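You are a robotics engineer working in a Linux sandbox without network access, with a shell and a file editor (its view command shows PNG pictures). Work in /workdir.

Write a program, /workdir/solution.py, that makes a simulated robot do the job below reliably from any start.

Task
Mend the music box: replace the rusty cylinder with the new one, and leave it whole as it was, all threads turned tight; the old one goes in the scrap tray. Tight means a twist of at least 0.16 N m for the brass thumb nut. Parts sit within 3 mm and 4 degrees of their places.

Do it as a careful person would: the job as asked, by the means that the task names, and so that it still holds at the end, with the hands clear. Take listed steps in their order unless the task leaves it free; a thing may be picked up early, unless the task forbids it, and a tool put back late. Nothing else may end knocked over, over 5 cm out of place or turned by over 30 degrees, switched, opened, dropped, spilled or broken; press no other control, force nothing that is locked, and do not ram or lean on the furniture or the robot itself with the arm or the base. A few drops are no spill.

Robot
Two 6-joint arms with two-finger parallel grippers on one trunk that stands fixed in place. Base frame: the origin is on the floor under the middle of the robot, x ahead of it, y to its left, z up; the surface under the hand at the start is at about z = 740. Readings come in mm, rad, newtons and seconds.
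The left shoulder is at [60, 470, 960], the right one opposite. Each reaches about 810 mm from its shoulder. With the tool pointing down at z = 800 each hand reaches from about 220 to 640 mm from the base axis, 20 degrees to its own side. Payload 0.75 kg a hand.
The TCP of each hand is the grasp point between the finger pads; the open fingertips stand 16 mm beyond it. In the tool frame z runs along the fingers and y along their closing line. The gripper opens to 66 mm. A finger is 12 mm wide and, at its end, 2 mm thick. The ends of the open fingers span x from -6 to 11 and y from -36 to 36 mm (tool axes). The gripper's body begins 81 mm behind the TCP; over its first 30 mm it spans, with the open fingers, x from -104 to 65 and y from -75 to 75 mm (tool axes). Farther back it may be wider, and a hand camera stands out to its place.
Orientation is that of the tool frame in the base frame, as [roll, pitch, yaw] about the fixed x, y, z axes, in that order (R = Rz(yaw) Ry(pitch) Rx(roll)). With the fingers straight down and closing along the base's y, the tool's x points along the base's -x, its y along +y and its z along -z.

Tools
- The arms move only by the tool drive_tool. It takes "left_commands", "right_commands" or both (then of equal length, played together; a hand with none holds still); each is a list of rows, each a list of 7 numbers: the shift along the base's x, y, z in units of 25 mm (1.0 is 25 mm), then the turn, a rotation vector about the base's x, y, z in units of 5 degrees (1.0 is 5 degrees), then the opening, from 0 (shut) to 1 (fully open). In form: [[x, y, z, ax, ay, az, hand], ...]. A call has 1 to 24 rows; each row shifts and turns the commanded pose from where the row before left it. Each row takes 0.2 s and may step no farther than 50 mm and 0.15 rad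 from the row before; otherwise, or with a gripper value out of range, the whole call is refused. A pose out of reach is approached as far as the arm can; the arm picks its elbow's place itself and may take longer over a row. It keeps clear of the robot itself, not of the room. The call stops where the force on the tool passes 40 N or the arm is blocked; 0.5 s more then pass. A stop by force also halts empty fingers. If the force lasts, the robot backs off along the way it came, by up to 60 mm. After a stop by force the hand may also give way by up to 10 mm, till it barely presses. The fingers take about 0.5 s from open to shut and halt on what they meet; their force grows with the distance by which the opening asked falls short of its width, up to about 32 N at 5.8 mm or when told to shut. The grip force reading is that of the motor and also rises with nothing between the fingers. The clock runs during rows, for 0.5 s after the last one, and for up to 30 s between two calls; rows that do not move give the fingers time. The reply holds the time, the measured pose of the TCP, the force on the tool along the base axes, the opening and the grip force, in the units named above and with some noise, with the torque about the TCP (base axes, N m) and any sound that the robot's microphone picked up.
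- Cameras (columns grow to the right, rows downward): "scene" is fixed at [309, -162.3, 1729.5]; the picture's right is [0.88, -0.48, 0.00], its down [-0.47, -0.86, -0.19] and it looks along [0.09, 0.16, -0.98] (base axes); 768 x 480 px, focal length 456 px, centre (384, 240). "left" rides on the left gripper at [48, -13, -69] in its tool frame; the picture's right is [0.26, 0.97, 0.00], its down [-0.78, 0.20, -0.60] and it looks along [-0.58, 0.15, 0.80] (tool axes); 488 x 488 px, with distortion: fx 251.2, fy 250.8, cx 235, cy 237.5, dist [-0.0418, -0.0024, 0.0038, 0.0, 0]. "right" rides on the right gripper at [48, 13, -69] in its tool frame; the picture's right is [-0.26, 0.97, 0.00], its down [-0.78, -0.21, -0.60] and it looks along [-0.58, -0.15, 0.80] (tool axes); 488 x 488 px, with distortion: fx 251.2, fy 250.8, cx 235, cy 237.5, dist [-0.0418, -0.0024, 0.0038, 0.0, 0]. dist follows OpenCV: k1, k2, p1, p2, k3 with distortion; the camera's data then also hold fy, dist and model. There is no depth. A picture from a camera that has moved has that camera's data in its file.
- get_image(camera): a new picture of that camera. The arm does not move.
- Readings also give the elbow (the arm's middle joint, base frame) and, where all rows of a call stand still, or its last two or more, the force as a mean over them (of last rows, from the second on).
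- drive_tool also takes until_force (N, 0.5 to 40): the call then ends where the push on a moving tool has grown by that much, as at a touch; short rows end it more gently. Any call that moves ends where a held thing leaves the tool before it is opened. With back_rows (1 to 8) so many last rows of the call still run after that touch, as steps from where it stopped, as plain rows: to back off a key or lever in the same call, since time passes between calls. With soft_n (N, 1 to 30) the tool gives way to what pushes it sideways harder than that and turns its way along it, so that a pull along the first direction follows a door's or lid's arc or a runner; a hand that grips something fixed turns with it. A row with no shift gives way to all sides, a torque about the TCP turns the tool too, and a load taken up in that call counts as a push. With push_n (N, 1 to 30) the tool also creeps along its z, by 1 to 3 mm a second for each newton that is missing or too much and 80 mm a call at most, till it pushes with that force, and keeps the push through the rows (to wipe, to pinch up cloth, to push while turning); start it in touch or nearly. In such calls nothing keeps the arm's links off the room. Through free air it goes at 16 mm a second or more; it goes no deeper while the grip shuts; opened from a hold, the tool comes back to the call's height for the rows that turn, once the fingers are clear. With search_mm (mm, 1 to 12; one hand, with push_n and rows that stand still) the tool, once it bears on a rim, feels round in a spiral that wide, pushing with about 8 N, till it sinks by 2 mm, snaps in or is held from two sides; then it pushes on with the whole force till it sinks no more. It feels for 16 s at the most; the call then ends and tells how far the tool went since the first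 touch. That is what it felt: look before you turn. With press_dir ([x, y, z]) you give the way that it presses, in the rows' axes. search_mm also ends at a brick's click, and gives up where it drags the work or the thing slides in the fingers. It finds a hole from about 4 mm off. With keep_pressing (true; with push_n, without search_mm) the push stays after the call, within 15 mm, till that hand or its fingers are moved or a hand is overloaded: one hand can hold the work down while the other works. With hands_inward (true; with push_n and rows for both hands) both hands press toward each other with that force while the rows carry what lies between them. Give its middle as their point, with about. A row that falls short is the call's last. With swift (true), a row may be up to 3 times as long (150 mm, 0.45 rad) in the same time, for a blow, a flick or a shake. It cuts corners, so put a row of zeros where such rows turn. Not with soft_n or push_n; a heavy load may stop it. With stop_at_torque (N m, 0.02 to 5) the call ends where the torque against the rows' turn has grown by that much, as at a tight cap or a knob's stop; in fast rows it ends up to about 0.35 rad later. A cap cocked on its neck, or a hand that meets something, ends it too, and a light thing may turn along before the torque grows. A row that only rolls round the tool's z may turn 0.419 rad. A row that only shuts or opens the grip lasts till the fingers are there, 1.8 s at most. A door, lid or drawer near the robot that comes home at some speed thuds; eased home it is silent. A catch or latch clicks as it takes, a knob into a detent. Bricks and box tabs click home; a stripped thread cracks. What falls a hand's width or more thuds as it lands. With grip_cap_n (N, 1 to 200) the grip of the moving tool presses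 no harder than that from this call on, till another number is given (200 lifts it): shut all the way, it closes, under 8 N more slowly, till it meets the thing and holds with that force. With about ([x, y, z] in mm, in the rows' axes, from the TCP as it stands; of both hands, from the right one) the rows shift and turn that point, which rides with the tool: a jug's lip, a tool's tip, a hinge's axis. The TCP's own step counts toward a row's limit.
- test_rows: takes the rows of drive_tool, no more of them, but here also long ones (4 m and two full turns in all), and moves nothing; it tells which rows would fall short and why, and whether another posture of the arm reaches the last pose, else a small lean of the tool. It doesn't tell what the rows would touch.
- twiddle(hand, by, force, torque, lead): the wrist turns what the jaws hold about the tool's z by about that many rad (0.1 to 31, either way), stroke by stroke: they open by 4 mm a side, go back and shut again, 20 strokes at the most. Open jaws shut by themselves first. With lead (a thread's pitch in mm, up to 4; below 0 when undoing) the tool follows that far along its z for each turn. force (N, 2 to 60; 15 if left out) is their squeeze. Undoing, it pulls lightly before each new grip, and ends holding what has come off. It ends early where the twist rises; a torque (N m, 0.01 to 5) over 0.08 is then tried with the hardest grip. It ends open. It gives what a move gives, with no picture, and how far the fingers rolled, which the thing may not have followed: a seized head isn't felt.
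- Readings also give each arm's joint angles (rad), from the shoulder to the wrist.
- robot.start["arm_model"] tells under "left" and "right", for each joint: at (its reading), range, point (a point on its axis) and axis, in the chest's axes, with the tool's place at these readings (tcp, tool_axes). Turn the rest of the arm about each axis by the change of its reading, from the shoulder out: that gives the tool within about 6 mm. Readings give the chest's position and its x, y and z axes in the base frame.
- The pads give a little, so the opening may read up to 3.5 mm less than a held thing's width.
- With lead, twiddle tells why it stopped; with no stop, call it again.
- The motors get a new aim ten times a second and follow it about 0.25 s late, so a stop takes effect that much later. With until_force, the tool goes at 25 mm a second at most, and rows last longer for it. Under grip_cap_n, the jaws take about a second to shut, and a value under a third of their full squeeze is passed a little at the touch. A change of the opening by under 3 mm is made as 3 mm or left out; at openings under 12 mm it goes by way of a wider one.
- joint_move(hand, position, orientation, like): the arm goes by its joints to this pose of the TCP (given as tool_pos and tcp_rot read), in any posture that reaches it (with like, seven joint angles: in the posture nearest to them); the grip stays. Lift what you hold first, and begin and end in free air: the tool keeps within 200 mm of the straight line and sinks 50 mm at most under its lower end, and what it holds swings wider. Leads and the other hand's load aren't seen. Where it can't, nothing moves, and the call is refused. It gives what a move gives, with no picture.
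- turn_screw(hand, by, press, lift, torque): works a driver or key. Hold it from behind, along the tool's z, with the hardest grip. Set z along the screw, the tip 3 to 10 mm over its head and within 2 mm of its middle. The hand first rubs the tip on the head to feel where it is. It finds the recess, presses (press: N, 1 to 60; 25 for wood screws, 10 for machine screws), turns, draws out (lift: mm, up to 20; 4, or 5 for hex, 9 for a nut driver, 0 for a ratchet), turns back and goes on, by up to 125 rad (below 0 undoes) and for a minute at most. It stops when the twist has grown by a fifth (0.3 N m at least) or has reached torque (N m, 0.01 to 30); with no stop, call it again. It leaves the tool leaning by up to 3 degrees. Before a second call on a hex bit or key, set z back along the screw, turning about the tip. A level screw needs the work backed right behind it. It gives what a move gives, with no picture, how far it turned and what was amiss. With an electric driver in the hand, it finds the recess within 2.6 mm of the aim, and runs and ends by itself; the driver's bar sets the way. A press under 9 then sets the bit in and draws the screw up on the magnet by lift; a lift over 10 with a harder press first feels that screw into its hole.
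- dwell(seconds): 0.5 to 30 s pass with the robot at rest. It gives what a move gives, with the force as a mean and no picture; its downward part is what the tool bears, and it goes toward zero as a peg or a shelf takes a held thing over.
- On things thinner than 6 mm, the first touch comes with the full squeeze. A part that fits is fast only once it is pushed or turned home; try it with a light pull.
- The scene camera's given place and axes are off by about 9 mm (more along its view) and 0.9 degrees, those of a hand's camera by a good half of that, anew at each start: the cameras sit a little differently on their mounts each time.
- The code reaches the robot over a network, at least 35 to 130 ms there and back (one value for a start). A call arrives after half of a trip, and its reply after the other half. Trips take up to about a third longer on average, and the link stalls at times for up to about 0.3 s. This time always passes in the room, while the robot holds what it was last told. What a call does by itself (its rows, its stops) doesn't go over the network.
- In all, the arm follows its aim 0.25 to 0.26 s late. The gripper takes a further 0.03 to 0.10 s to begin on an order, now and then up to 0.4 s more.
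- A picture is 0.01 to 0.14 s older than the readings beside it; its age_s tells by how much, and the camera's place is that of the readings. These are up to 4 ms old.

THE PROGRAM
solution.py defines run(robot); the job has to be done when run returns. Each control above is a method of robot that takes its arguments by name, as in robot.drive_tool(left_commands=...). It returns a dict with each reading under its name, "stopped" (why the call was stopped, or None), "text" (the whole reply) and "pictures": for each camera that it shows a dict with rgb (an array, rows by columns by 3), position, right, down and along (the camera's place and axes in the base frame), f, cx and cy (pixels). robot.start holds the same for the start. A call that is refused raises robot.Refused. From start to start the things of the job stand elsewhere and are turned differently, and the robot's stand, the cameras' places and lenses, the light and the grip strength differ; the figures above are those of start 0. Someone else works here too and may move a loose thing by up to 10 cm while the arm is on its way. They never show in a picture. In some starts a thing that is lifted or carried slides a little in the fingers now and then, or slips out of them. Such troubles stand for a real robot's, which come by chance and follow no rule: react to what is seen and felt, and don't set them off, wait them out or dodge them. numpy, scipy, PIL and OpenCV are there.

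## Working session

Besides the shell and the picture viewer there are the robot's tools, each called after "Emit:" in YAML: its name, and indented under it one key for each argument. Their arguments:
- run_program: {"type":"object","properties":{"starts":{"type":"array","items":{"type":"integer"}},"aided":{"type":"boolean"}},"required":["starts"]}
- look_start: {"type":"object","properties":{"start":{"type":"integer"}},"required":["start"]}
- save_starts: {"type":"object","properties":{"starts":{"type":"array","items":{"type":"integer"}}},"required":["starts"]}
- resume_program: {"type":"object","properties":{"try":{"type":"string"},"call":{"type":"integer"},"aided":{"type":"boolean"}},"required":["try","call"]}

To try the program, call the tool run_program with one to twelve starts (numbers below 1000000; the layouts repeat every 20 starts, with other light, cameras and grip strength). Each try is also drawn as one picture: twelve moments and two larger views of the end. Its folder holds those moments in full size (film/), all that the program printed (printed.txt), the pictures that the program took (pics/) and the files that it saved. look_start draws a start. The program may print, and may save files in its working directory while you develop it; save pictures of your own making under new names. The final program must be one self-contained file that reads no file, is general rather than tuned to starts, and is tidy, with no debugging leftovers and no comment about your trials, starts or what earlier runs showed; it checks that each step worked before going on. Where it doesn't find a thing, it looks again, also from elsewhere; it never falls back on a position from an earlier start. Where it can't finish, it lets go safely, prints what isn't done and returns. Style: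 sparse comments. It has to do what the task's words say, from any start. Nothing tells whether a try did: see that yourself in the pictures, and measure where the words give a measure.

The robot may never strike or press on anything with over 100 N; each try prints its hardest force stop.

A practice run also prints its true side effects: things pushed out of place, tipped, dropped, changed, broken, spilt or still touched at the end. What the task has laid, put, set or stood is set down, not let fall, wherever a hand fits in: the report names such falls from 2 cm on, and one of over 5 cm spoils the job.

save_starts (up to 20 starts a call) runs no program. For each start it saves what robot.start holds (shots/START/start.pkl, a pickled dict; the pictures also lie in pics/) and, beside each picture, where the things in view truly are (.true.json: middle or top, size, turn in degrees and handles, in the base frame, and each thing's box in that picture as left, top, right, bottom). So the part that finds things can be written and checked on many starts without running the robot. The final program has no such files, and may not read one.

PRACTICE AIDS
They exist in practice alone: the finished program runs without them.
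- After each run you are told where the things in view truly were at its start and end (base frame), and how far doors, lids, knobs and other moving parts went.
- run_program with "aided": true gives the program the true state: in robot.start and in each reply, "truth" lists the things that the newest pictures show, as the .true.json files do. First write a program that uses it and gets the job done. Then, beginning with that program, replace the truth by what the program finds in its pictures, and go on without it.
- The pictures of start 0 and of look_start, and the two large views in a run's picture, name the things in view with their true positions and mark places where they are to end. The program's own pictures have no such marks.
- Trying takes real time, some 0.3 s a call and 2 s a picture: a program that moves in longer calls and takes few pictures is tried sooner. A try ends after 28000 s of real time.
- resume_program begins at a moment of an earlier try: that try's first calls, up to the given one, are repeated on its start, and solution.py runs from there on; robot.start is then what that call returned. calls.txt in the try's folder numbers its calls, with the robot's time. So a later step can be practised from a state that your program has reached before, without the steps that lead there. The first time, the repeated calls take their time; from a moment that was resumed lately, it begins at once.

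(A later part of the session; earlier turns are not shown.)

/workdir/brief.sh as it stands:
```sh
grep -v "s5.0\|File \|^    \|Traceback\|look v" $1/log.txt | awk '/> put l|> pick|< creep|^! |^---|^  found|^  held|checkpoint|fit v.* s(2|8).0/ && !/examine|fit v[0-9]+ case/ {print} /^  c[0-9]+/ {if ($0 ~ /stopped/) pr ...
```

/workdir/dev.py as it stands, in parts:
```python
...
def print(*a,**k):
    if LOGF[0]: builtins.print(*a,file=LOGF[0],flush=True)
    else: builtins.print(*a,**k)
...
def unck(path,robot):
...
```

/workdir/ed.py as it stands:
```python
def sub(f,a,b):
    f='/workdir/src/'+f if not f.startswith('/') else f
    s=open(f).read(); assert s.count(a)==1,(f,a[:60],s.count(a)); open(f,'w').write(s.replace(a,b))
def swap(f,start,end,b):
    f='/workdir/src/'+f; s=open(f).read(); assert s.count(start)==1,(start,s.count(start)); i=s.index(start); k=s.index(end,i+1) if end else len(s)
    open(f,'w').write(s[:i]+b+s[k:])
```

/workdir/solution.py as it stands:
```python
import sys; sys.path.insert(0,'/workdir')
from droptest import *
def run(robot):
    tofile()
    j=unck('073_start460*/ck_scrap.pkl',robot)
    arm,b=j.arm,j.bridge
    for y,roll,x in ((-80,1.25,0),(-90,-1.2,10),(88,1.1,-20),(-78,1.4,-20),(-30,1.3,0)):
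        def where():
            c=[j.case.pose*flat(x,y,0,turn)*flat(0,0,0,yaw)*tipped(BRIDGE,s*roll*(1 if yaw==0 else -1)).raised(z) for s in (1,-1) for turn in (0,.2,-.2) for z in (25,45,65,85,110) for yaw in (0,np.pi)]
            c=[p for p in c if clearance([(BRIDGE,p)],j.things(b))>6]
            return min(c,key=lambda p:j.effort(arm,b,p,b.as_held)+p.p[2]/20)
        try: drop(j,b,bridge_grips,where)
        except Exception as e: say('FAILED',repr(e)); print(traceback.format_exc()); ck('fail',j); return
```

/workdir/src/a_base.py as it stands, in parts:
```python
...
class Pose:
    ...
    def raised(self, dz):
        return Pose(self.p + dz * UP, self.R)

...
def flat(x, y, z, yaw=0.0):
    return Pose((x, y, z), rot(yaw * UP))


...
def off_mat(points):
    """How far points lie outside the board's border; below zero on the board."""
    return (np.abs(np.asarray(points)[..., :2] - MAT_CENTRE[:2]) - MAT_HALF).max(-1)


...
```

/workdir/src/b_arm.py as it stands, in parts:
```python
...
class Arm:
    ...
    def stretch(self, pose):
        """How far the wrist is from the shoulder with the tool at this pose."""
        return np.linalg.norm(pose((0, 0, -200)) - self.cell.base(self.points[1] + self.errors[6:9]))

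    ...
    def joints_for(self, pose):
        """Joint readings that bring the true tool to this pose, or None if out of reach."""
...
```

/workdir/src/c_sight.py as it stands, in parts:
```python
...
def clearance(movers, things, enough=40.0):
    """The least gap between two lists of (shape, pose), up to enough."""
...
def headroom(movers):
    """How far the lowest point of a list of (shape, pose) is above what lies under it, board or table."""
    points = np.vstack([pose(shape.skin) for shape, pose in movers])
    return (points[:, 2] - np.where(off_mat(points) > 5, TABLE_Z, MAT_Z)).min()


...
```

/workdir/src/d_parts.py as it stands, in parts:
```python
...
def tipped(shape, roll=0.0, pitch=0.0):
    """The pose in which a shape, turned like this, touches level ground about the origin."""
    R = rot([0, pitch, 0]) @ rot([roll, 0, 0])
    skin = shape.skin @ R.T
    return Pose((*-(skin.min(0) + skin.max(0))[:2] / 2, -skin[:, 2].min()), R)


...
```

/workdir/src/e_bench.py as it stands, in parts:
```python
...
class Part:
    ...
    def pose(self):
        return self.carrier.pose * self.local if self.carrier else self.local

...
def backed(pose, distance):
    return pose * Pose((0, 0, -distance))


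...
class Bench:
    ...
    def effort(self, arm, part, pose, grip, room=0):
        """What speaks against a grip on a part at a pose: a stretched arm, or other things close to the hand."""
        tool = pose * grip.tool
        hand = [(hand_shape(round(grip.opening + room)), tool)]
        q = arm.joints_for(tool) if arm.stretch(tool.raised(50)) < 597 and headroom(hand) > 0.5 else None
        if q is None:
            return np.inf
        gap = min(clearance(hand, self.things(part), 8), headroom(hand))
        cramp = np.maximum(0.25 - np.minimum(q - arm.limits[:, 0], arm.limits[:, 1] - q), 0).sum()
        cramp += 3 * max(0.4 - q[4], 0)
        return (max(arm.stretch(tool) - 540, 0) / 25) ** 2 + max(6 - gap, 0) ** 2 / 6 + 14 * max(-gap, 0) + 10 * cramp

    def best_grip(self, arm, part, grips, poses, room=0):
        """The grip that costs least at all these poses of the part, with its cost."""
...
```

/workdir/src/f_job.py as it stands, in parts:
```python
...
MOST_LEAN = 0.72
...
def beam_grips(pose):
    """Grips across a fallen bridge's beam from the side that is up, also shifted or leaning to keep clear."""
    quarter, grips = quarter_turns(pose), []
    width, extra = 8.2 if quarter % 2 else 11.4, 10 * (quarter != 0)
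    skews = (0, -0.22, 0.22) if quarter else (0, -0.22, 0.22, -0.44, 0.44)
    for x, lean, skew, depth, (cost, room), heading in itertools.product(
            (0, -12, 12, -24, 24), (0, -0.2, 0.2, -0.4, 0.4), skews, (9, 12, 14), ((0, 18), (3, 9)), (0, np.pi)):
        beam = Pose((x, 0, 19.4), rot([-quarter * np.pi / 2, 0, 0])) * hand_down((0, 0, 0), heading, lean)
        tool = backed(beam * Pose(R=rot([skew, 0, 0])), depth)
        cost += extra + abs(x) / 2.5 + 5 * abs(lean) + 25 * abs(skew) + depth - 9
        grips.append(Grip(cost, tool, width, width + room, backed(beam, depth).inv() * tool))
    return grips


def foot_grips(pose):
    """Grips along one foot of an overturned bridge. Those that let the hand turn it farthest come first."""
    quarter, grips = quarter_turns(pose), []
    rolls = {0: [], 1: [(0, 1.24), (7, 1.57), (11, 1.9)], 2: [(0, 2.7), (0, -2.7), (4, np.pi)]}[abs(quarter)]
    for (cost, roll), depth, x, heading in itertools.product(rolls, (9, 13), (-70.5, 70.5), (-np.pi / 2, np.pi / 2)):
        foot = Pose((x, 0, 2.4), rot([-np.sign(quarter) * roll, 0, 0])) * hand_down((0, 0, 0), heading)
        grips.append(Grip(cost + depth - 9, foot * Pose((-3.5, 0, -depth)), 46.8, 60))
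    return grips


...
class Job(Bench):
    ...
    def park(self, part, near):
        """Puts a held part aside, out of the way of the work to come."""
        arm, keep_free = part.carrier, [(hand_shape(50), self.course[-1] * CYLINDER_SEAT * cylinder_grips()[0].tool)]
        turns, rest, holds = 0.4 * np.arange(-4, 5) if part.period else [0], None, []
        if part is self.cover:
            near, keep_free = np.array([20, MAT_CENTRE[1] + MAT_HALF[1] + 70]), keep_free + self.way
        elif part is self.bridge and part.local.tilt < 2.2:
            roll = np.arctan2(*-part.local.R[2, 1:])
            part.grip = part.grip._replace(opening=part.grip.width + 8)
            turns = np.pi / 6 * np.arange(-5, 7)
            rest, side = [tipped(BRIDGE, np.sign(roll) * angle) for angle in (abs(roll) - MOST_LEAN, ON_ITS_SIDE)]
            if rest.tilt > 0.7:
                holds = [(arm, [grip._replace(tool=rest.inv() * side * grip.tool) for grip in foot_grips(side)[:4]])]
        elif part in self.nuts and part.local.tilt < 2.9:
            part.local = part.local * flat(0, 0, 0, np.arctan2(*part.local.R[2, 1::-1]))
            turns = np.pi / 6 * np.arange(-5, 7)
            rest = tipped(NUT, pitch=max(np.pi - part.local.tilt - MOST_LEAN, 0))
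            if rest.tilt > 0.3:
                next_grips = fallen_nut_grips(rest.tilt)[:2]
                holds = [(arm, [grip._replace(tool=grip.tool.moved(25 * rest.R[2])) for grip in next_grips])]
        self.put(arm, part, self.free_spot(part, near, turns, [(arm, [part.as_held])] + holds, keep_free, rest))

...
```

```bash
cd /workdir && sh brief.sh runs/074_start460 | grep -v "s8.0\|fit v\|creep" | cut -c1-100; grep -m1 -B28 "  mishap Failed" runs/074_start460/log.txt | grep -v "^    \|look v" | cut -c1-150 | tail -22
```

```text
 > pick l bridge   
--- drop bridge [-67.47 179.27 868.67] call 638
== checkpoint drop638 call 638 t 834.3
! found bridge [-74.51 181.6  755.  ] tilt 108
  found [-74.51 181.6  755.  ] tilt 108 after 14
 > pick l bridge 
 > put l bridge [103.3 323.2 756.8]
! found bridge [ 84.81 316.18 755.  ] tilt 108
 > pick l bridge 
 > put l bridge [109.1 321.1 753.6]
! found bridge [ 99.94 318.15 757.85] tilt 0
 > pick l bridge   
  held again after 121 in hand [-0.68  0.   29.07]
--- drop bridge [-80.11 174.21 866.04] call 764
== checkpoint drop764 call 764 t 1087.7
! found bridge [-78.58 175.78 755.  ] tilt 108
  found [-78.58 175.78 755.  ] tilt 108 after 12
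 > pick l bridge 
 > put l bridge [103.2 323.4 756.9]
! found bridge [ 86.67 316.5  755.  ] tilt 108
 > pick l bridge 
 > put l bridge [109.  321.1 755.8]
! found bridge [101.22 319.35 757.85] tilt 0
 > pick l bridge   
  held again after 120 in hand [-0.44 -0.   29.55]
--- drop bridge [101.04 172.81 868.21] call 889
== checkpoint drop889 call 889 t 1344.0
! found bridge [106.25 173.2  755.  ] tilt 108
  found [106.25 173.2  755.  ] tilt 108 after 12
 > pick l bridge 
 > put l bridge [ 59.4 314.7 754.7]
! found bridge [ 54.54 294.68 755.  ] tilt 108
 > pick l bridge 
 > put l bridge [  2.2 349.4 756.2]
! found bridge [-12.95 331.78 755.  ] tilt 108
 > pick l bridge 
 > put l bridge [100.2 322.9 755.7]
! found bridge [ 78.11 313.37 755.  ] tilt 108
 > pick l bridge 
 > put l bridge [108.9 321.4 755.1]
! found bridge [100.57 318.65 757.85] tilt 0
 > pick l bridge   
  held again after 200 in hand [ 0.57  0.   29.07]
--- drop bridge [-61.16 200.74 868.16] call 1094
== checkpoint drop1094 call 1094 t 1767.8
! found bridge [-128.05  196.45  755.  ] tilt 108
  found [-128.05  196.45  755.  ] tilt 108 after 14
 > pick l bridge 
 > put l bridge [ 88.5 364.1 756.8]
! found bridge [ 99.69 345.81 755.  ] tilt 108
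 > pick l bridge 
 > put l bridge [111.1 319.5 754.7]
! found bridge [135.87 322.44 755.  ] tilt 108
 > pick l bridge 
 > pick l bridge 
 > pick l bridge 
 > pick l bridge 
 > pick l bridge 
 > pick l bridge 
== checkpoint fail call 1225 t 2023.9
 > travel l [141.7 398.3 811. ]
  c1196 t1988 l n15 p  138.2  397.8  808.4 tilt 36.7 q5  0.19 op 65.4 F  -6.8   0.4  -0.9 Tz  0.02 
   fit v198 bridge   s4.0 share 0.54 n 185 d  -0.0  -0.6   0.0 |   0.0  -0.0   0.0
Traceback (most recent call last):
  File "/workdir/droptest.py", line 15, in step
  File "/workdir/src/f_job.py", line 168, in fetch
  File "/workdir/src/f_job.py", line 219, in stand_up
  File "/workdir/dev.py", line 72, in g
  File "/workdir/src/e_bench.py", line 376, in pick
  File "/workdir/dev.py", line 72, in g
  File "/workdir/src/e_bench.py", line 344, in reach_for
  File "/workdir/src/b_arm.py", line 202, in move
dev.Failed: the left hand cannot reach [145. 394. 784.]

  mishap Failed('the left hand cannot reach [145. 394. 784.]')
```

```bash
cd /workdir && awk '/> pick|> put|! found/{print substr($0,1,60)} /^  c[0-9]+/{ if ($0 ~ /op (46|4[5-7]|8|9)\./ && !seen[NR]) {split($0,a," "); t=$0; sub(/.*tilt /,"",t); split(t,b," "); if (b[1]+0!=last) {last=b[1]+0; out=out" "b[1]"/"b[5]}} } /> let_go/{print "   tilts",substr(out,1,16),"...",substr(out,length(out)-10); out=""}' runs/074_start460/log.txt | sed -n 22,62p
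cat > t56.py <<'E'
from dev import *
class R: start={}; Refused=Exception
j=unck('074_start460/ck_drop889.pkl',R); arm,b=j.arm,j.bridge
print('foot',arm.foot,'case',j.case.pose.p,'base',j.cell.base.p,[n.pose.p for n in j.nuts],j.cover.pose.p)
side=tipped(BRIDGE,ON_ITS_SIDE); gs=foot_grips(side)[:4]
things=j.things(b)
print('     ',*['%7d'%x for x in range(-150,151,40)])
for y in range(410,-80,-40):
    row=[]
    for x in range(-150,151,40):
        best=(999,0)
        for yaw in np.arange(12)*np.pi/6:
            p=flat(x,y,MAT_Z,yaw)*side
            if off_mat(p(BRIDGE.skin)).max()>-10 or clearance([(BRIDGE,p)],things)<8: continue
            best=min(best,(j.best_grip(arm,b,gs,[p],14)[0],np.degrees(yaw)))
        row.append('%3.0f@%3.0f'%best if best[0]<999 else '      .')
    print('%5d'%y,*row,flush=True)
E
python3 t56.py
```

```text
! found bridge [106.25 173.2  755.  ] tilt 108
 > pick l bridge 
 > put l bridge [ 59.4 314.7 754.7]
   tilts  17.8/46.7 17.9/ ... 7 41.3/46.7
! found bridge [ 54.54 294.68 755.  ] tilt 108
 > pick l bridge 
 > put l bridge [  2.2 349.4 756.2]
   tilts  18.1/46.7 18.3/ ... 7 41.5/46.7
! found bridge [-12.95 331.78 755.  ] tilt 108
 > pick l bridge 
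 > put l bridge [100.2 322.9 755.7]
   tilts  18.0/46.7 18.1/ ... 7 41.3/46.7
! found bridge [ 78.11 313.37 755.  ] tilt 108
 > pick l bridge 
 > put l bridge [108.9 321.4 755.1]
   tilts  37.0/46.4 36.9/ ... 4 41.4/46.4
! found bridge [100.57 318.65 757.85] tilt 0
 > pick l bridge   
! found bridge [-128.05  196.45  755.  ] tilt 108
 > pick l bridge 
 > put l bridge [ 88.5 364.1 756.8]
   tilts  0.9/46.4 0.7/46 ... 4 41.3/46.4
! found bridge [ 99.69 345.81 755.  ] tilt 108
 > pick l bridge 
 > put l bridge [111.1 319.5 754.7]
   tilts  17.8/46.4 18.2/ ... 4 41.6/46.4
! found bridge [135.87 322.44 755.  ] tilt 108
 > pick l bridge 
 > pick l bridge 
 > pick l bridge 
 > pick l bridge 
 > pick l bridge 
 > pick l bridge 
foot [-329.53  454.51] case [ -0.39 168.48 746.  ] base [-386.94  -12.81    0.  ] [array([ 22.05, 368.51, 746.  ]), array([-98.51, 272.85, 746.  ])] [ 22.35 547.65 740.  ]
         -150    -110     -70     -30      10      50      90     130
  410       .       .   1@  0   1@  0   1@  0   1@  0       .       .
  370       .       .   1@150       .       .       .       .       .
  330  43@ 90 216@240   1@180   1@180   1@180   1@180   4@300  18@270
  290   3@ 90  84@240       .       .       .       .       .   8@ 90
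  250   3@ 90       .       .       .       .       .       . 225@270
  210   5@ 90       .       .       .       .       .       . 335@270
  170  92@ 90 345@ 60       .       .       .       .       . 262@270
  130 181@ 90 111@ 60       .       .       .       . 350@270 221@270
   90  11@ 90       .       .       .       .       . 311@270 123@270
   50   3@ 90  55@300       .       .       .       .   5@270 300@270
   10 273@ 90       .       .       .       .  55@240  81@240 262@270
  -30 300@ 90       .   4@150 113@330   1@240   2@240   4@240 164@270
  -70   3@ 90 126@120 220@240   2@300   4@210   2@210       .       .
```

```bash
cd /workdir && python3 - <<'E'
from ed import *
sub('f_job.py','''            rest, side = [tipped(BRIDGE, np.sign(roll) * angle) for angle in (abs(roll) - MOST_LEAN, ON_ITS_SIDE)]
            if rest.tilt > 0.7:
''','''            rest = tipped(BRIDGE, roll - np.sign(roll) * MOST_LEAN)
            if rest.tilt > 0.7:
                side = tipped(BRIDGE, np.sign(roll) * ON_ITS_SIDE)
                rest = max(rest, side, key=lambda pose: pose.tilt)
''')
sub('f_job.py','1: [(0, 1.24), (7, 1.57), (11, 1.9)]','1: [(0, 1.24), (18, 1.9), (19, 1.57)]')
sub('f_job.py','10 * (quarter != 0)','22 * (quarter != 0)')
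sub('e_bench.py','''        q = arm.joints_for(tool) if arm.stretch(tool.raised(50)) < 597 and headroom(hand) > 0.5 else None
''','''        in_reach = max(arm.stretch(tool.raised(50)), arm.stretch(backed(tool, 30))) < 597
        q = arm.joints_for(tool) if in_reach and headroom(hand) > 0.5 else None
''')
E
sed -i 's/for y,roll,x in ((-80,1.25,0),(-90,-1.2,10),(88,1.1,-20),(-78,1.4,-20),(-30,1.3,0)):/for y,roll,x in ((88,1.1,-20),(-78,1.4,-20),(-30,1.3,0),(-80,1.25,0),(30,1.3,30)):/' solution.py; grep -n "for y,roll" solution.py
```

```text
7:    for y,roll,x in ((88,1.1,-20),(-78,1.4,-20),(-30,1.3,0),(-80,1.25,0),(30,1.3,30)):
```

Emit:
resume_program:
  try: "073_start460"
  call: 616
  aided: true

```text
start 460: the program ran to its end; ended at 1781 s after 586 calls; force stops 0; side effects: tune bridge is still touched; picture: runs/075_start460/film.png
truly, at the start (base frame, mm): walnut music box case middle [416.0, 78.0, 788.0], turned -99.0 degrees; new cylinder middle [311.0, -214.0, 767.0], turned -90.0 degrees; steel bridge middle [429.0, 86.0, 830.0], turned -99.0 degrees; glazed cover middle [417.0, 88.0, 832.0], turned -99.0 degrees; brass thumb nut middle [443.0, 167.0, 836.0], turned -99.0 degrees; brass thumb nut middle [416.0, 5.0, 836.0], turned -99.0 degrees; rusty cylinder middle [429.0, 86.0, 815.0], turned -99.0 degrees; scrap tray top [476.0, -235.0, 750.0], turned -90.0 degrees; blue craft board middle [389.0, 26.0, 755.0], turned -90.0 degrees; scrap tray middle [476.0, -235.0, 759.0], turned -90.0 degrees; music box leaflet middle [746.0, 138.0, 873.0], turned -74.0 degrees
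truly, at the end (base frame, mm): walnut music box case middle [386.0, 175.0, 788.0], turned -100.0 degrees; new cylinder middle [311.0, -214.0, 767.0], turned -90.0 degrees; steel bridge middle [523.0, 340.0, 782.0], turned 90.0 degrees; glazed cover middle [407.0, 563.0, 787.0], turned -168.0 degrees; brass thumb nut middle [308.0, 318.0, 759.0], turned -45.0 degrees; rusty cylinder middle [475.0, -233.0, 765.0], turned 91.0 degrees; scrap tray top [476.0, -235.0, 750.0], turned -90.0 degrees; music box leaflet middle [746.0, 138.0, 873.0], turned -74.0 degrees; scrap tray middle [476.0, -235.0, 759.0], turned -90.0 degrees; blue craft board middle [389.0, 27.0, 755.0], turned -90.0 degrees; napkin middle [799.0, 685.0, 765.0], its own corners [[830.0, 777.0, 742.0], [777.0, 719.0, 750.0], [818.0, 568.0, 740.0], [869.0, 594.0, 788.0]], 18% lying open; keepsake box middle [595.0, -550.0, 764.0], turned -90.0 degrees
--- drop bridge [102.04 169.47 871.23] call 635
  found [100.92 171.22 755.  ] tilt 108 after 12
  mishap Failed('the left hand does not get round the bridge')
  held again after 150 in hand [-0.64 -0.   28.1 ]
--- drop bridge [-61.39 200.33 868.08] call 790
  found [-80.03 198.32 757.85] tilt 0 after 14
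  held again after 72 in hand [-0.02  0.   29.11]
--- drop bridge [-17.28 173.2  867.07] call 867
  found [-28.65 171.66 815.88] tilt 6 after 13
  held again after 60 in hand [-0.29  0.   28.7 ]
--- drop bridge [-67.36 179.41 867.31] call 932
  found [-74.6  181.78 755.  ] tilt 108 after 14
  held again after 148 in hand [ 0.96 -0.   29.1 ]
--- drop bridge [ 36.85 128.58 870.15] call 1085
  found [ 95.93 113.95 755.  ] tilt 108 after 13
  held again after 117 in hand [-0.76  0.   27.02]
```

```bash
cd /workdir && sh brief.sh runs/075_start460 | grep -v "s8.0\|fit v\|creep\|checkpoint\|^  found" | cut -c1-100
```

```text
 > pick l bridge   
--- drop bridge [102.04 169.47 871.23] call 635
! found bridge [100.92 171.22 755.  ] tilt 108
 > pick l bridge 
 > put l bridge [108.2 268.8 758.6]
! found bridge [116.63 272.65 755.  ] tilt 108
 > pick l bridge 
 > put l bridge [ 70.7 311.2 755.1]
! found bridge [ 70.8  301.7  757.85] tilt 0
 > pick l bridge   
 > pick l bridge 
 > put l bridge [106. 332. 746.]
 > pick l bridge   
  held again after 150 in hand [-0.64 -0.   28.1 ]
--- drop bridge [-61.39 200.33 868.08] call 790
! found bridge [-80.03 198.32 757.85] tilt 0
 > pick l bridge 
 > put l bridge [118. 176. 746.]
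 > pick l bridge   
  held again after 72 in hand [-0.02  0.   29.11]
--- drop bridge [-17.28 173.2  867.07] call 867
! found bridge [-28.65 171.66 815.88] tilt 6
 > pick l bridge 
 > put l bridge [106. 140. 746.]
 > pick l bridge   
  held again after 60 in hand [-0.29  0.   28.7 ]
--- drop bridge [-67.36 179.41 867.31] call 932
! found bridge [-74.6  181.78 755.  ] tilt 108
 > pick l bridge 
 > put l bridge [-75.9 185.8 758.6]
! found bridge [-86.7  188.12 755.  ] tilt 108
 > pick l bridge 
 > put l bridge [-131.   272.9  755.4]
! found bridge [-140.73  270.5   757.85] tilt 0
 > pick l bridge   
  held again after 148 in hand [ 0.96 -0.   29.1 ]
--- drop bridge [ 36.85 128.58 870.15] call 1085
! found bridge [ 95.93 113.95 755.  ] tilt 108
 > pick l bridge 
 > put l bridge [107.7 271.1 758.6]
! found bridge [118.54 271.79 755.  ] tilt 108
 > pick l bridge 
 > put l bridge [126.8 319.7 754.6]
! found bridge [136.52 322.02 757.85] tilt 0
 > pick l bridge   
  held again after 117 in hand [-0.76  0.   27.02]
```

```bash
cd /workdir; ls; wc -l src/*.py; cat build.py
```

```text
__pycache__
an1.py
an2.py
an3.py
an4.py
an5.py
an6.py
an7.py
an8.py
an9.py
brief.sh
build.py
cal.pkl
cal2.pkl
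calcyl.py
cand_066.py
cand_069.py
caststats.pkl
chaos.py
dev.py
digest.py
drift.py
droptest.py
dry.py
dryrand.py
ed.py
ex.py
final_040.py
flow.py
geo.py
grid.py
inhand.py
kin.py
lay.py
meas.py
mont.py
nut205.pkl
offs.py
pics
res.txt
rollstat.py
runs
shots
show.py
slips.py
sol_chaos.py
sol_full.py
sol_res.py
solution.py
src
src_bak020
src_bak028
src_bak031
src_bak039
src_bak041
src_bak050
src_bak063
src_bak066
src_bak070
start0
t1.py
t2.py
t20.py
t21.py
t22.py
t23.py
t24.py
t25.py
t26.py
t27.py
t28.py
t3.py
t30.py
t31.py
t32.py
t33.py
t34.py
t35.py
t36.py
t37.py
t38.py
t39.py
t4.py
t40.py
t41.py
t42.py
t43.py
t44.py
t45.py
t46.py
t47.py
t48.py
t49.py
t5.py
t50.py
t51.py
t52.py
t53.py
t54.py
t55.py
t56.py
t6.py
t7.py
t8.py
t9.py
t_mask.py
tr.py
v
xtrack.py
   269 src/a_base.py
   401 src/b_arm.py
   269 src/c_sight.py
    93 src/d_parts.py
   521 src/e_bench.py
   491 src/f_job.py
  2044 total
import glob
parts=[open(f).read().strip('\n') for f in sorted(glob.glob('/workdir/src/*.py'))]
head='"""Mends the music box: swaps its rusty cylinder for the new one and puts the old one in the scrap tray."""\n'
open('/workdir/solution.py','w').write(head+'\n\n\n'.join(parts)+'\n')
```

```bash
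cd /workdir; cat src/a_base.py src/d_parts.py
```

```text
import collections
import contextlib
import functools
import itertools

import cv2
import numpy as np
from scipy.spatial import ConvexHull, cKDTree
from scipy.spatial.transform import Rotation

TABLE_Z, MAT_Z = 740.0, 746.0
MAT_CENTRE = np.array([0.0, 10.0, MAT_Z])
MAT_HALF = np.array([180.0, 430.0])
MAT_COLOUR = np.array([0.88, 1.0, 1.3])
PITCH = 20.0
FULL_OPEN = 66.0
JOINTS = [0, 1, 3, 4, 5, 6]
UP = np.array([0.0, 0.0, 1.0])
FINGER = [(-2, 0, 16), (9, 0, 16), (-2, 3, 16), (9, 3, 16), (-10, 0, -20), (11, 0, -5), (12.5, 10, -5),
          (-12, 4, -50), (18, 3, -50), (18, 32, -45), (-12, 32, -45)]
KNUCKLE = list(itertools.product((-12, 19), (4, 60), (-33, -57))) + [(25, 4, -45), (25, 60, -45)]


class Failed(Exception):
    """A step could not be done."""


def rot(v):
    return cv2.Rodrigues(np.asarray(v, float))[0]


def rotvec(R):
    return Rotation.from_matrix(R).as_rotvec()


def unit(v):
    v = np.asarray(v, float)
    return v / np.maximum(np.linalg.norm(v, axis=-1, keepdims=True), 1e-12)


def wrap(a, period=2 * np.pi):
    return (a + period / 2) % period - period / 2


def nearest_rotation(M):
    u, _, vt = np.linalg.svd(np.asarray(M, float))
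    return u @ vt


class Pose:
    def __init__(self, p=(0, 0, 0), R=None):
        self.p = np.array(p, float)
        self.R = np.eye(3) if R is None else np.array(R, float)

    def __mul__(self, other):
        return Pose(self(other.p), self.R @ other.R)

    def __call__(self, points):
        return np.asarray(points, float) @ self.R.T + self.p

    def inv(self):
        return Pose(-self.p @ self.R, self.R.T)

    def moved(self, d):
        """Shifted by d[:3] and turned about its origin by d[3:], in the outer axes."""
        return Pose(self.p + d[:3], rot(d[3:]) @ self.R if len(d) > 3 else self.R)

    def raised(self, dz):
        return Pose(self.p + dz * UP, self.R)

    def minus(self, other):
        return np.r_[self.p - other.p, rotvec(self.R @ other.R.T)]

    @property
    def yaw(self):
        return np.arctan2(-self.R[0, 1], self.R[1, 1])

    @property
    def tilt(self):
        return np.arccos(np.clip(self.R[2, 2], -1, 1))


def flat(x, y, z, yaw=0.0):
    return Pose((x, y, z), rot(yaw * UP))


def hand_down(p, heading, lean=0.0):
    """Tool pose with the camera looking along heading; lean swings the fingers that way."""
    return Pose(p, rot(heading * UP) @ rot([0, -lean, 0]) @ np.diag([-1.0, 1.0, -1.0]))


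def off_mat(points):
    """How far points lie outside the board's border; below zero on the board."""
    return (np.abs(np.asarray(points)[..., :2] - MAT_CENTRE[:2]) - MAT_HALF).max(-1)


def ground(point):
    return TABLE_Z if off_mat(point) > 0 else MAT_Z


def finger_corners(opening):
    return [(np.array(part, float) + [0, opening / 2, 0]) * [1, side, 1]
            for side in (1, -1) for part in (FINGER, KNUCKLE)]


def white_balance(picture):
    """Gains that undo a camera's colour cast, going by the bluest stretch of the picture: the board."""
    c = cv2.GaussianBlur(np.asarray(picture['rgb'], np.float32), (0, 0), 2).reshape(-1, 3) + 1
    c = c[c.max(1) > 0.35 * c.mean()]
    blueness = np.log(c[:, 2] / c[:, 0])
    board = np.median(c[blueness > np.percentile(blueness, 96) - 0.12], axis=0)
    return np.clip(MAT_COLOUR * board[1] / board, 0.7, 1.4)


class View:
    """A picture with its lens and the camera's pose."""

    def __init__(self, picture, gains):
        self.rgb = np.minimum(gains * picture['rgb'], 255).astype(np.float32)
        self.f = np.array([picture['f'], picture.get('fy', picture['f'])], float)
        self.c = np.array([picture['cx'], picture['cy']], float)
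        self.dist = np.array(picture.get('dist', np.zeros(5)), float)
        axes = np.array([picture['right'], picture['down'], picture['along']], float).T
        self.given = self.pose = Pose(picture['position'], nearest_rotation(axes))
        self.smooth = cv2.GaussianBlur(self.rgb, (0, 0), 0.8)
        self.light = cv2.GaussianBlur(self.smooth.mean(2), (0, 0), 6) + 20
        self.free = np.ones(self.rgb.shape[:2], bool)
        self.tool, self.opening = None, FULL_OPEN

    def mask_fingers(self):
        mask = np.zeros(self.free.shape, np.uint8)
        for corners in finger_corners(self.opening):
            uv = self.project(self.tool((corners[:, None] + corners).reshape(-1, 3) / 2))
            cv2.fillConvexPoly(mask, cv2.convexHull(uv.astype(np.int32)), 1)
        self.free = cv2.dilate(mask, np.ones((7, 7), np.uint8)) == 0

    def project(self, points):
        q = (np.asarray(points, float) - self.pose.p) @ self.pose.R
        xy = q[..., :2] / np.maximum(q[..., 2:], 1e-3)
        x, y = xy[..., 0], xy[..., 1]
        r2 = np.minimum(x * x + y * y, 4.0)
        k1, k2, p1, p2, k3 = self.dist
        g = 1 + r2 * (k1 + r2 * (k2 + r2 * k3))
        u = x * g + 2 * p1 * x * y + p2 * (r2 + 2 * x * x)
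        v = y * g + p1 * (r2 + 2 * y * y) + 2 * p2 * x * y
        return np.clip(np.stack([u, v], -1) * self.f + self.c, -1e4, 1e4)

    def rays(self, uv):
        """Rays through pixels, in the camera's axes."""
        uv = np.asarray(uv, float)
        K = np.array([[self.f[0], 0, self.c[0]], [0, self.f[1], self.c[1]], [0, 0, 1]])
        n = cv2.undistortPointsIter(uv.reshape(-1, 1, 2), K, self.dist, None, None, (3, 20, 1e-8))
        return np.concatenate([n.reshape(uv.shape), np.ones(uv.shape[:-1] + (1,))], -1)

    def on_level(self, uv, z):
        d = self.rays(uv) @ self.pose.R.T
        return self.pose.p + d * ((z - self.pose.p[2]) / np.minimum(d[..., 2], -1e-3))[..., None]

    def contains(self, uv, margin=3):
        return np.all((uv >= margin) & (uv < np.array(self.free.shape[::-1]) - margin), axis=-1)

    def sees(self, uv):
        h, w = self.free.shape
        return self.contains(uv) & self.free[np.clip(uv[..., 1], 0, h - 1).astype(int),
                                             np.clip(uv[..., 0], 0, w - 1).astype(int)]

    def sample(self, uv, image=None):
        image = self.smooth if image is None else image
        m = uv.reshape(-1, uv.shape[-2], 2).astype(np.float32)
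        out = cv2.remap(image, m[..., 0], m[..., 1], cv2.INTER_LINEAR, borderMode=cv2.BORDER_REPLICATE)
        return out.reshape(uv.shape[:-1] + image.shape[2:])


def is_blue(c):
    r, g, b = c[..., 0], c[..., 1], c[..., 2]
    return (b > 1.2 * r + 2) & (b > 1.12 * g) & (g > 0.98 * r) & (b > 25)


def grid_points(view):
    """Points on the mat's printed lines: rays and normals of the planes through the lines."""
    g = cv2.GaussianBlur(np.log(view.rgb[..., :2].mean(2) + 12), (0, 0), 1.3)
    gx, gy = cv2.Sobel(g, -1, 1, 0) / 8, cv2.Sobel(g, -1, 0, 1) / 8
    xx, yy, xy = cv2.Sobel(g, -1, 2, 0) / 4, cv2.Sobel(g, -1, 0, 2) / 4, cv2.Sobel(g, -1, 1, 1) / 4
    root = np.hypot((xx - yy) / 2, xy)
    across, along = root - (xx + yy) / 2, np.abs((xx + yy) / 2 + root)
    angle = 0.5 * np.arctan2(-2 * xy, yy - xx)
    nx, ny = np.cos(angle), np.sin(angle)
    t = (gx * nx + gy * ny) / np.maximum(across, 1e-9)
    blue = is_blue(cv2.GaussianBlur(view.rgb, (0, 0), 1.5)) & view.free
    blue = cv2.erode(blue.astype(np.uint8), np.ones((5, 5), np.uint8), borderValue=0) > 0
    if blue.sum() < 500:
        return np.zeros((0, 3)), np.zeros((0, 3))
    ok = blue & (across > 3 * np.median(along[blue])) & (along < 0.6 * across)
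    ok &= (np.abs(t * nx) <= 0.55) & (np.abs(t * ny) <= 0.55)
    field = np.dstack([np.cos(2 * angle), np.sin(2 * angle), np.ones_like(g)]) * (ok * across)[..., None]
    field = cv2.GaussianBlur(field, (0, 0), 2.5)
    ok &= np.hypot(field[..., 0], field[..., 1]) > 0.75 * field[..., 2]
    _, labels, stats, _ = cv2.connectedComponentsWithStats(ok.astype(np.uint8))
    v, u = np.nonzero(ok & (stats[labels, 4] >= 5))
    if len(u) < 10:
        return np.zeros((0, 3)), np.zeros((0, 3))
    a = 0.5 * np.arctan2(field[v, u, 1], field[v, u, 0])
    uv = np.c_[u + (t * nx)[v, u], v + (t * ny)[v, u]]
    rays = view.rays(uv)
    return rays, unit(np.cross(rays, view.rays(uv + np.c_[-np.sin(a), np.cos(a)])))


def search_grid(rays, normals, guess):
    """Coarse camera pose from the lines' directions and spacing, nearest to the guess."""
    R = guess.R
    keep = unit(rays @ R.T)[:, 2] < -0.35
    rays, normals = rays[keep], normals[keep]
    rows = np.arange(len(rays))
    for scale in (0.2, 0.15, 0.1, 0.07, 0.05, 0.04, 0.04, 0.04):
        N = normals @ R.T
        k = (np.abs(N[:, 1]) < np.abs(N[:, 0])).astype(int)
        e, J = N[rows, k], np.cross(N, np.eye(3)[k])
        w = 1 / (1 + (e / scale) ** 2) ** 2
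        R = rot(-np.linalg.solve(J.T @ (J * w[:, None]) + np.eye(3), J.T @ (w * e))) @ R
    D = unit(rays @ R.T)
    slope, w = D[rows, 1 - k] / -D[:, 2], D[:, 2] ** 4 * (np.abs(e) < 0.12)
    heights = guess.p[2] - MAT_Z + np.arange(-35, 35, 0.5)
    Z = np.array([np.exp(2j * np.pi * heights[:, None] * slope[k != j] / PITCH) @ w[k != j] for j in (0, 1)])
    i = np.abs(Z).sum(0).argmax()
    xy = guess.p[:2] + wrap(-np.angle(Z[:, i]) * PITCH / (2 * np.pi) - guess.p[:2], PITCH)
    return Pose((*xy, heights[i] + MAT_Z), R)


def fit_grid(rays, normals, pose, prior, prior_info, focal):
    """Refines a camera pose on the grid; gives it with its information and the inliers."""
    N = normals @ pose.R.T
    keep = (unit(rays @ pose.R.T)[:, 2] < -0.3) & (np.abs(N[:, :2]).min(1) < 0.15)
    rays, k = rays[keep], (np.abs(N[keep, 1]) > np.abs(N[keep, 0])).astype(int)
    if len(rays) < 60:
        return pose, np.zeros((6, 6)), 0, 0.0
    rows = np.arange(len(rays))
    for scale in (6, 4, 3, 2, 1.5, 1, 0.7, 0.5, 0.5, 0.5):
        D, h = rays @ pose.R.T, pose.p[2] - MAT_Z
        line = np.round((pose.p[k] - h * D[rows, k] / D[:, 2]) / PITCH) * PITCH
        N = np.zeros((len(rays), 3))
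        N[rows, k], N[:, 2] = h, line - pose.p[k]
        gain = focal / np.linalg.norm((N @ pose.R)[:, :2], axis=1)
        e = (N * D).sum(1) * gain
        J = np.c_[np.zeros((len(rays), 2)), D[rows, k], np.cross(D, N)]
        J[rows, k] = -D[:, 2]
        J *= gain[:, None]
        spacing = -PITCH * D[:, 2] * gain
        w = 0.25 * (spacing > 6) / (1 + (e / np.clip(spacing / 6, 0.3, scale)) ** 2) ** 2
        info, pull = J.T @ (J * w[:, None]), J.T @ (w * e)
        pose = pose.moved(-np.linalg.solve(info + prior_info, pull + prior_info @ pose.minus(prior)))
    inliers = np.abs(e) < 0.8
    return pose.moved(-np.linalg.solve(info + 0.02 * prior_info, pull)), info, inliers.sum(), inliers.mean()


def mat_offset(view):
    """Whole grid steps by which to shift a view so that the board's border fits, and how much of it shows."""
    steps = PITCH * np.array(list(itertools.product(range(-10, 11), range(-18, 19), [0])))
    counts = np.zeros((2, len(steps)))
    for axis, side in itertools.product((0, 1), (-1, 1)):
        out, half = side * np.eye(3)[axis], MAT_HALF[1 - axis]
        border = (MAT_CENTRE + out * MAT_HALF[axis]
                  + np.arange(15 - half, half - 10, 10)[:, None] * np.eye(3)[1 - axis]) - steps[:, None]
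        uv = [view.project(border + gap * out) for gap in (-6, 7)]
        inner, outer = [view.sample(a) + 1 for a in uv]
        redder = outer[..., 0] / outer[..., 2] > np.maximum(1.6 * inner[..., 0] / inner[..., 2], 1.05)
        steep = unit(border - view.pose.p)[..., 2] < -0.45
        counts[axis] += (view.sees(uv[0]) & view.sees(uv[1]) & steep & is_blue(inner) & redder).sum(1)
    best = np.sqrt(counts).sum(0).argmax()
    return steps[best], 10 * counts[:, best].min()
def case_shape():
    s = Shape().block((-118.5, 118.5), (-59.6, 59.6), (0, 37.5), 5).block((-112, 112), (-51.8, 51.8), (39, 45.2), 4)
    s.block((-33, 43), (-44, -2), (67.3, 69.3), 3).block((-33, 43), (-44, -24), (45, 67.3), 3)
    s.drum((-66, -28, 45), (-66, -28, 62), 16, gap=2.5).box((118, 143), (-20, 20), (2, 38))
    for k in (-1, 0, 1):
        s.ring(np.array([5.1 + 27 * k, -34, 69.8]), 3.4)
    for k in (-1, 1):
        s.block(sorted((47 * k, 93.7 * k)), (0.3, 23.7), (45, 72), 3, foot=True)
        s.drum((82 * k, 12, 72), (82 * k, 12, 84), 3, (), 1.0)
    return s


def cover_shape():
    s = Shape().block((-119.1, 119.1), (-59.1, 59.1), (0, 70), 4, foot=True)
    s.solids, s.skin = [], s.skin[:0]
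    for k in (-1, 1):
        s.box(sorted((113 * k, 119.1 * k)), (-59.1, 59.1), (0, 70))
        s.box((-119.1, 119.1), sorted((53 * k, 59.1 * k)), (0, 70))
        s.box(sorted((104 * k, 119.1 * k)), (-59.1, 59.1), (65, 70))
        s.box((-119.1, 119.1), sorted((44 * k, 59.1 * k)), (65, 70))
        s.frame(sorted((16 * k, 104 * k)), (-44, 44), 70, cut=7, gap=3)
    return s.box((-16, 16), (-59.1, 59.1), (65, 70)).drum((0, 0, 84), (0, 0, 91.5), 10, (1,), 1.0)


def bridge_shape():
    s = Shape().block((-53, 53), (-5.7, 5.7), (15.3, 23.5), foot=True)
    for k in (-1, 1):
        s.block(sorted((47.1 * k, 93.9 * k)), (-11.8, 11.8), (0.2, 4.6), foot=True)
        s.block(sorted((47.5 * k, 53 * k)), (-5.7, 5.7), (4.6, 23.5))
        s.ring(np.array([82 * k, 0, 4.8]), 3.5, gap=1.0)
    return s


def nut_shape():
    s = Shape().drum((0, 0, 15.8), (0, 0, 26), 13.0, (0,), 1.0).drum((0, 0, 0), (0, 0, 15.8), 7.35, (0,), 1.0)
    s.solid(np.vstack([12.25 * spokes(2, 16) + 26.9 * UP, 20 * UP]))
    return s.ring(26.9 * UP, 12.25, gap=1.0).ring(26.9 * UP, 3.1, gap=0.6)


def cylinder_shape():
    s = Shape().drum((-33.2, 0, 0), (43.2, 0, 0), 12.9).drum((-45, 0, 0), (-39.8, 0, 0), 15.7)
    return s.drum((-58.5, 0, 0), (58.5, 0, 0), 3)


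def tray_shape():
    s = Shape().box((-90, 90), (-50, 50), (0, 4)).frame((-94.5, 94.5), (-53.9, 53.9), 25, cut=14, gap=4)
    for out in spokes(2, 24):
        s.points.append(np.sign(out) * (80.5, 39.9, 0) + 14 * out + 25 * UP)
        s.tangents.append(np.cross(UP, out))
    for k in (-1, 1):
        s.box(sorted((92 * k, 94 * k)), (-54, 54), (0, 25)).box((-94, 94), sorted((52 * k, 54 * k)), (0, 25))
    return s


def fittings_shape():
    """The cradles and pegs that are fixed on the board."""
    s = Shape()
    for x, y in itertools.product((-80, -20), (-177, -283)):
        s.box((x - 11.5, x + 11.5), (y - 5, y + 5), (MAT_Z, MAT_Z + 25))
    for y in (-45, 45):
        s.box((-94, -86), (y - 4, y + 4), (MAT_Z, MAT_Z + 9))
    return s


def tipped(shape, roll=0.0, pitch=0.0):
    """The pose in which a shape, turned like this, touches level ground about the origin."""
    R = rot([0, pitch, 0]) @ rot([roll, 0, 0])
    skin = shape.skin @ R.T
    return Pose((*-(skin.min(0) + skin.max(0))[:2] / 2, -skin[:, 2].min()), R)


def leaning(shape, rolls, pitches, highest):
    """Poses in which a fallen shape might lie on or against other things."""
    poses = [tipped(shape, *turn).raised(z) for *turn, z in itertools.product(rolls, pitches, range(0, 101, 20))]
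    return [pose for pose in poses if pose(shape.skin)[:, 2].max() < highest]


CASE, COVER, BRIDGE, NUT, CYLINDER = case_shape(), cover_shape(), bridge_shape(), nut_shape(), cylinder_shape()
TRAY, FITTINGS = tray_shape(), fittings_shape()
TRUNK = Shape().box((60, 185), (-640, 640), (740, 812))
BACKDROP = Shape().solid([(x, y, z) for x, z in ((190, 740), (325, 1040), (345, 740)) for y in (-270, 270)])
COVER_SEAT, BRIDGE_SEAT = Pose((0, 0, 39)), Pose((0, 12, 72))
CYLINDER_SEAT = Pose((0, 12, 68.3), rot([-0.56, 0, 0]))
NUT_SEATS = [Pose((-82, 12, 77)), Pose((82, 12, 77))]
CASE_LEVELS, TRAY_FLOOR = (45.2, 71.0), 5.0
CRADLES = np.array([(-80, -230, MAT_Z + 21), (-20, -230, MAT_Z + 21)])
LYING = Pose((0, 0, 14.0), rot([0, 0.023, 0]))
NUT_RESTS = [tipped(NUT, pitch=angle) for angle in (0, 1.231, np.pi / 2, np.pi)]
ON_ITS_SIDE = 1.883
BRIDGE_RESTS = [Pose(), tipped(BRIDGE, ON_ITS_SIDE), tipped(BRIDGE, np.pi)]
LEANING = {BRIDGE: leaning(BRIDGE, (0, ON_ITS_SIDE, -ON_ITS_SIDE, np.pi), (0, 0.2, 0.4, 0.6), 110),
           CYLINDER: leaning(CYLINDER, [0], (0, 0.25, -0.25, 0.5, -0.5), 115),
           COVER: leaning(COVER, 0.2 * np.arange(-4, 5), (0, 0.17, 0.34, 0.5), 195)}
```

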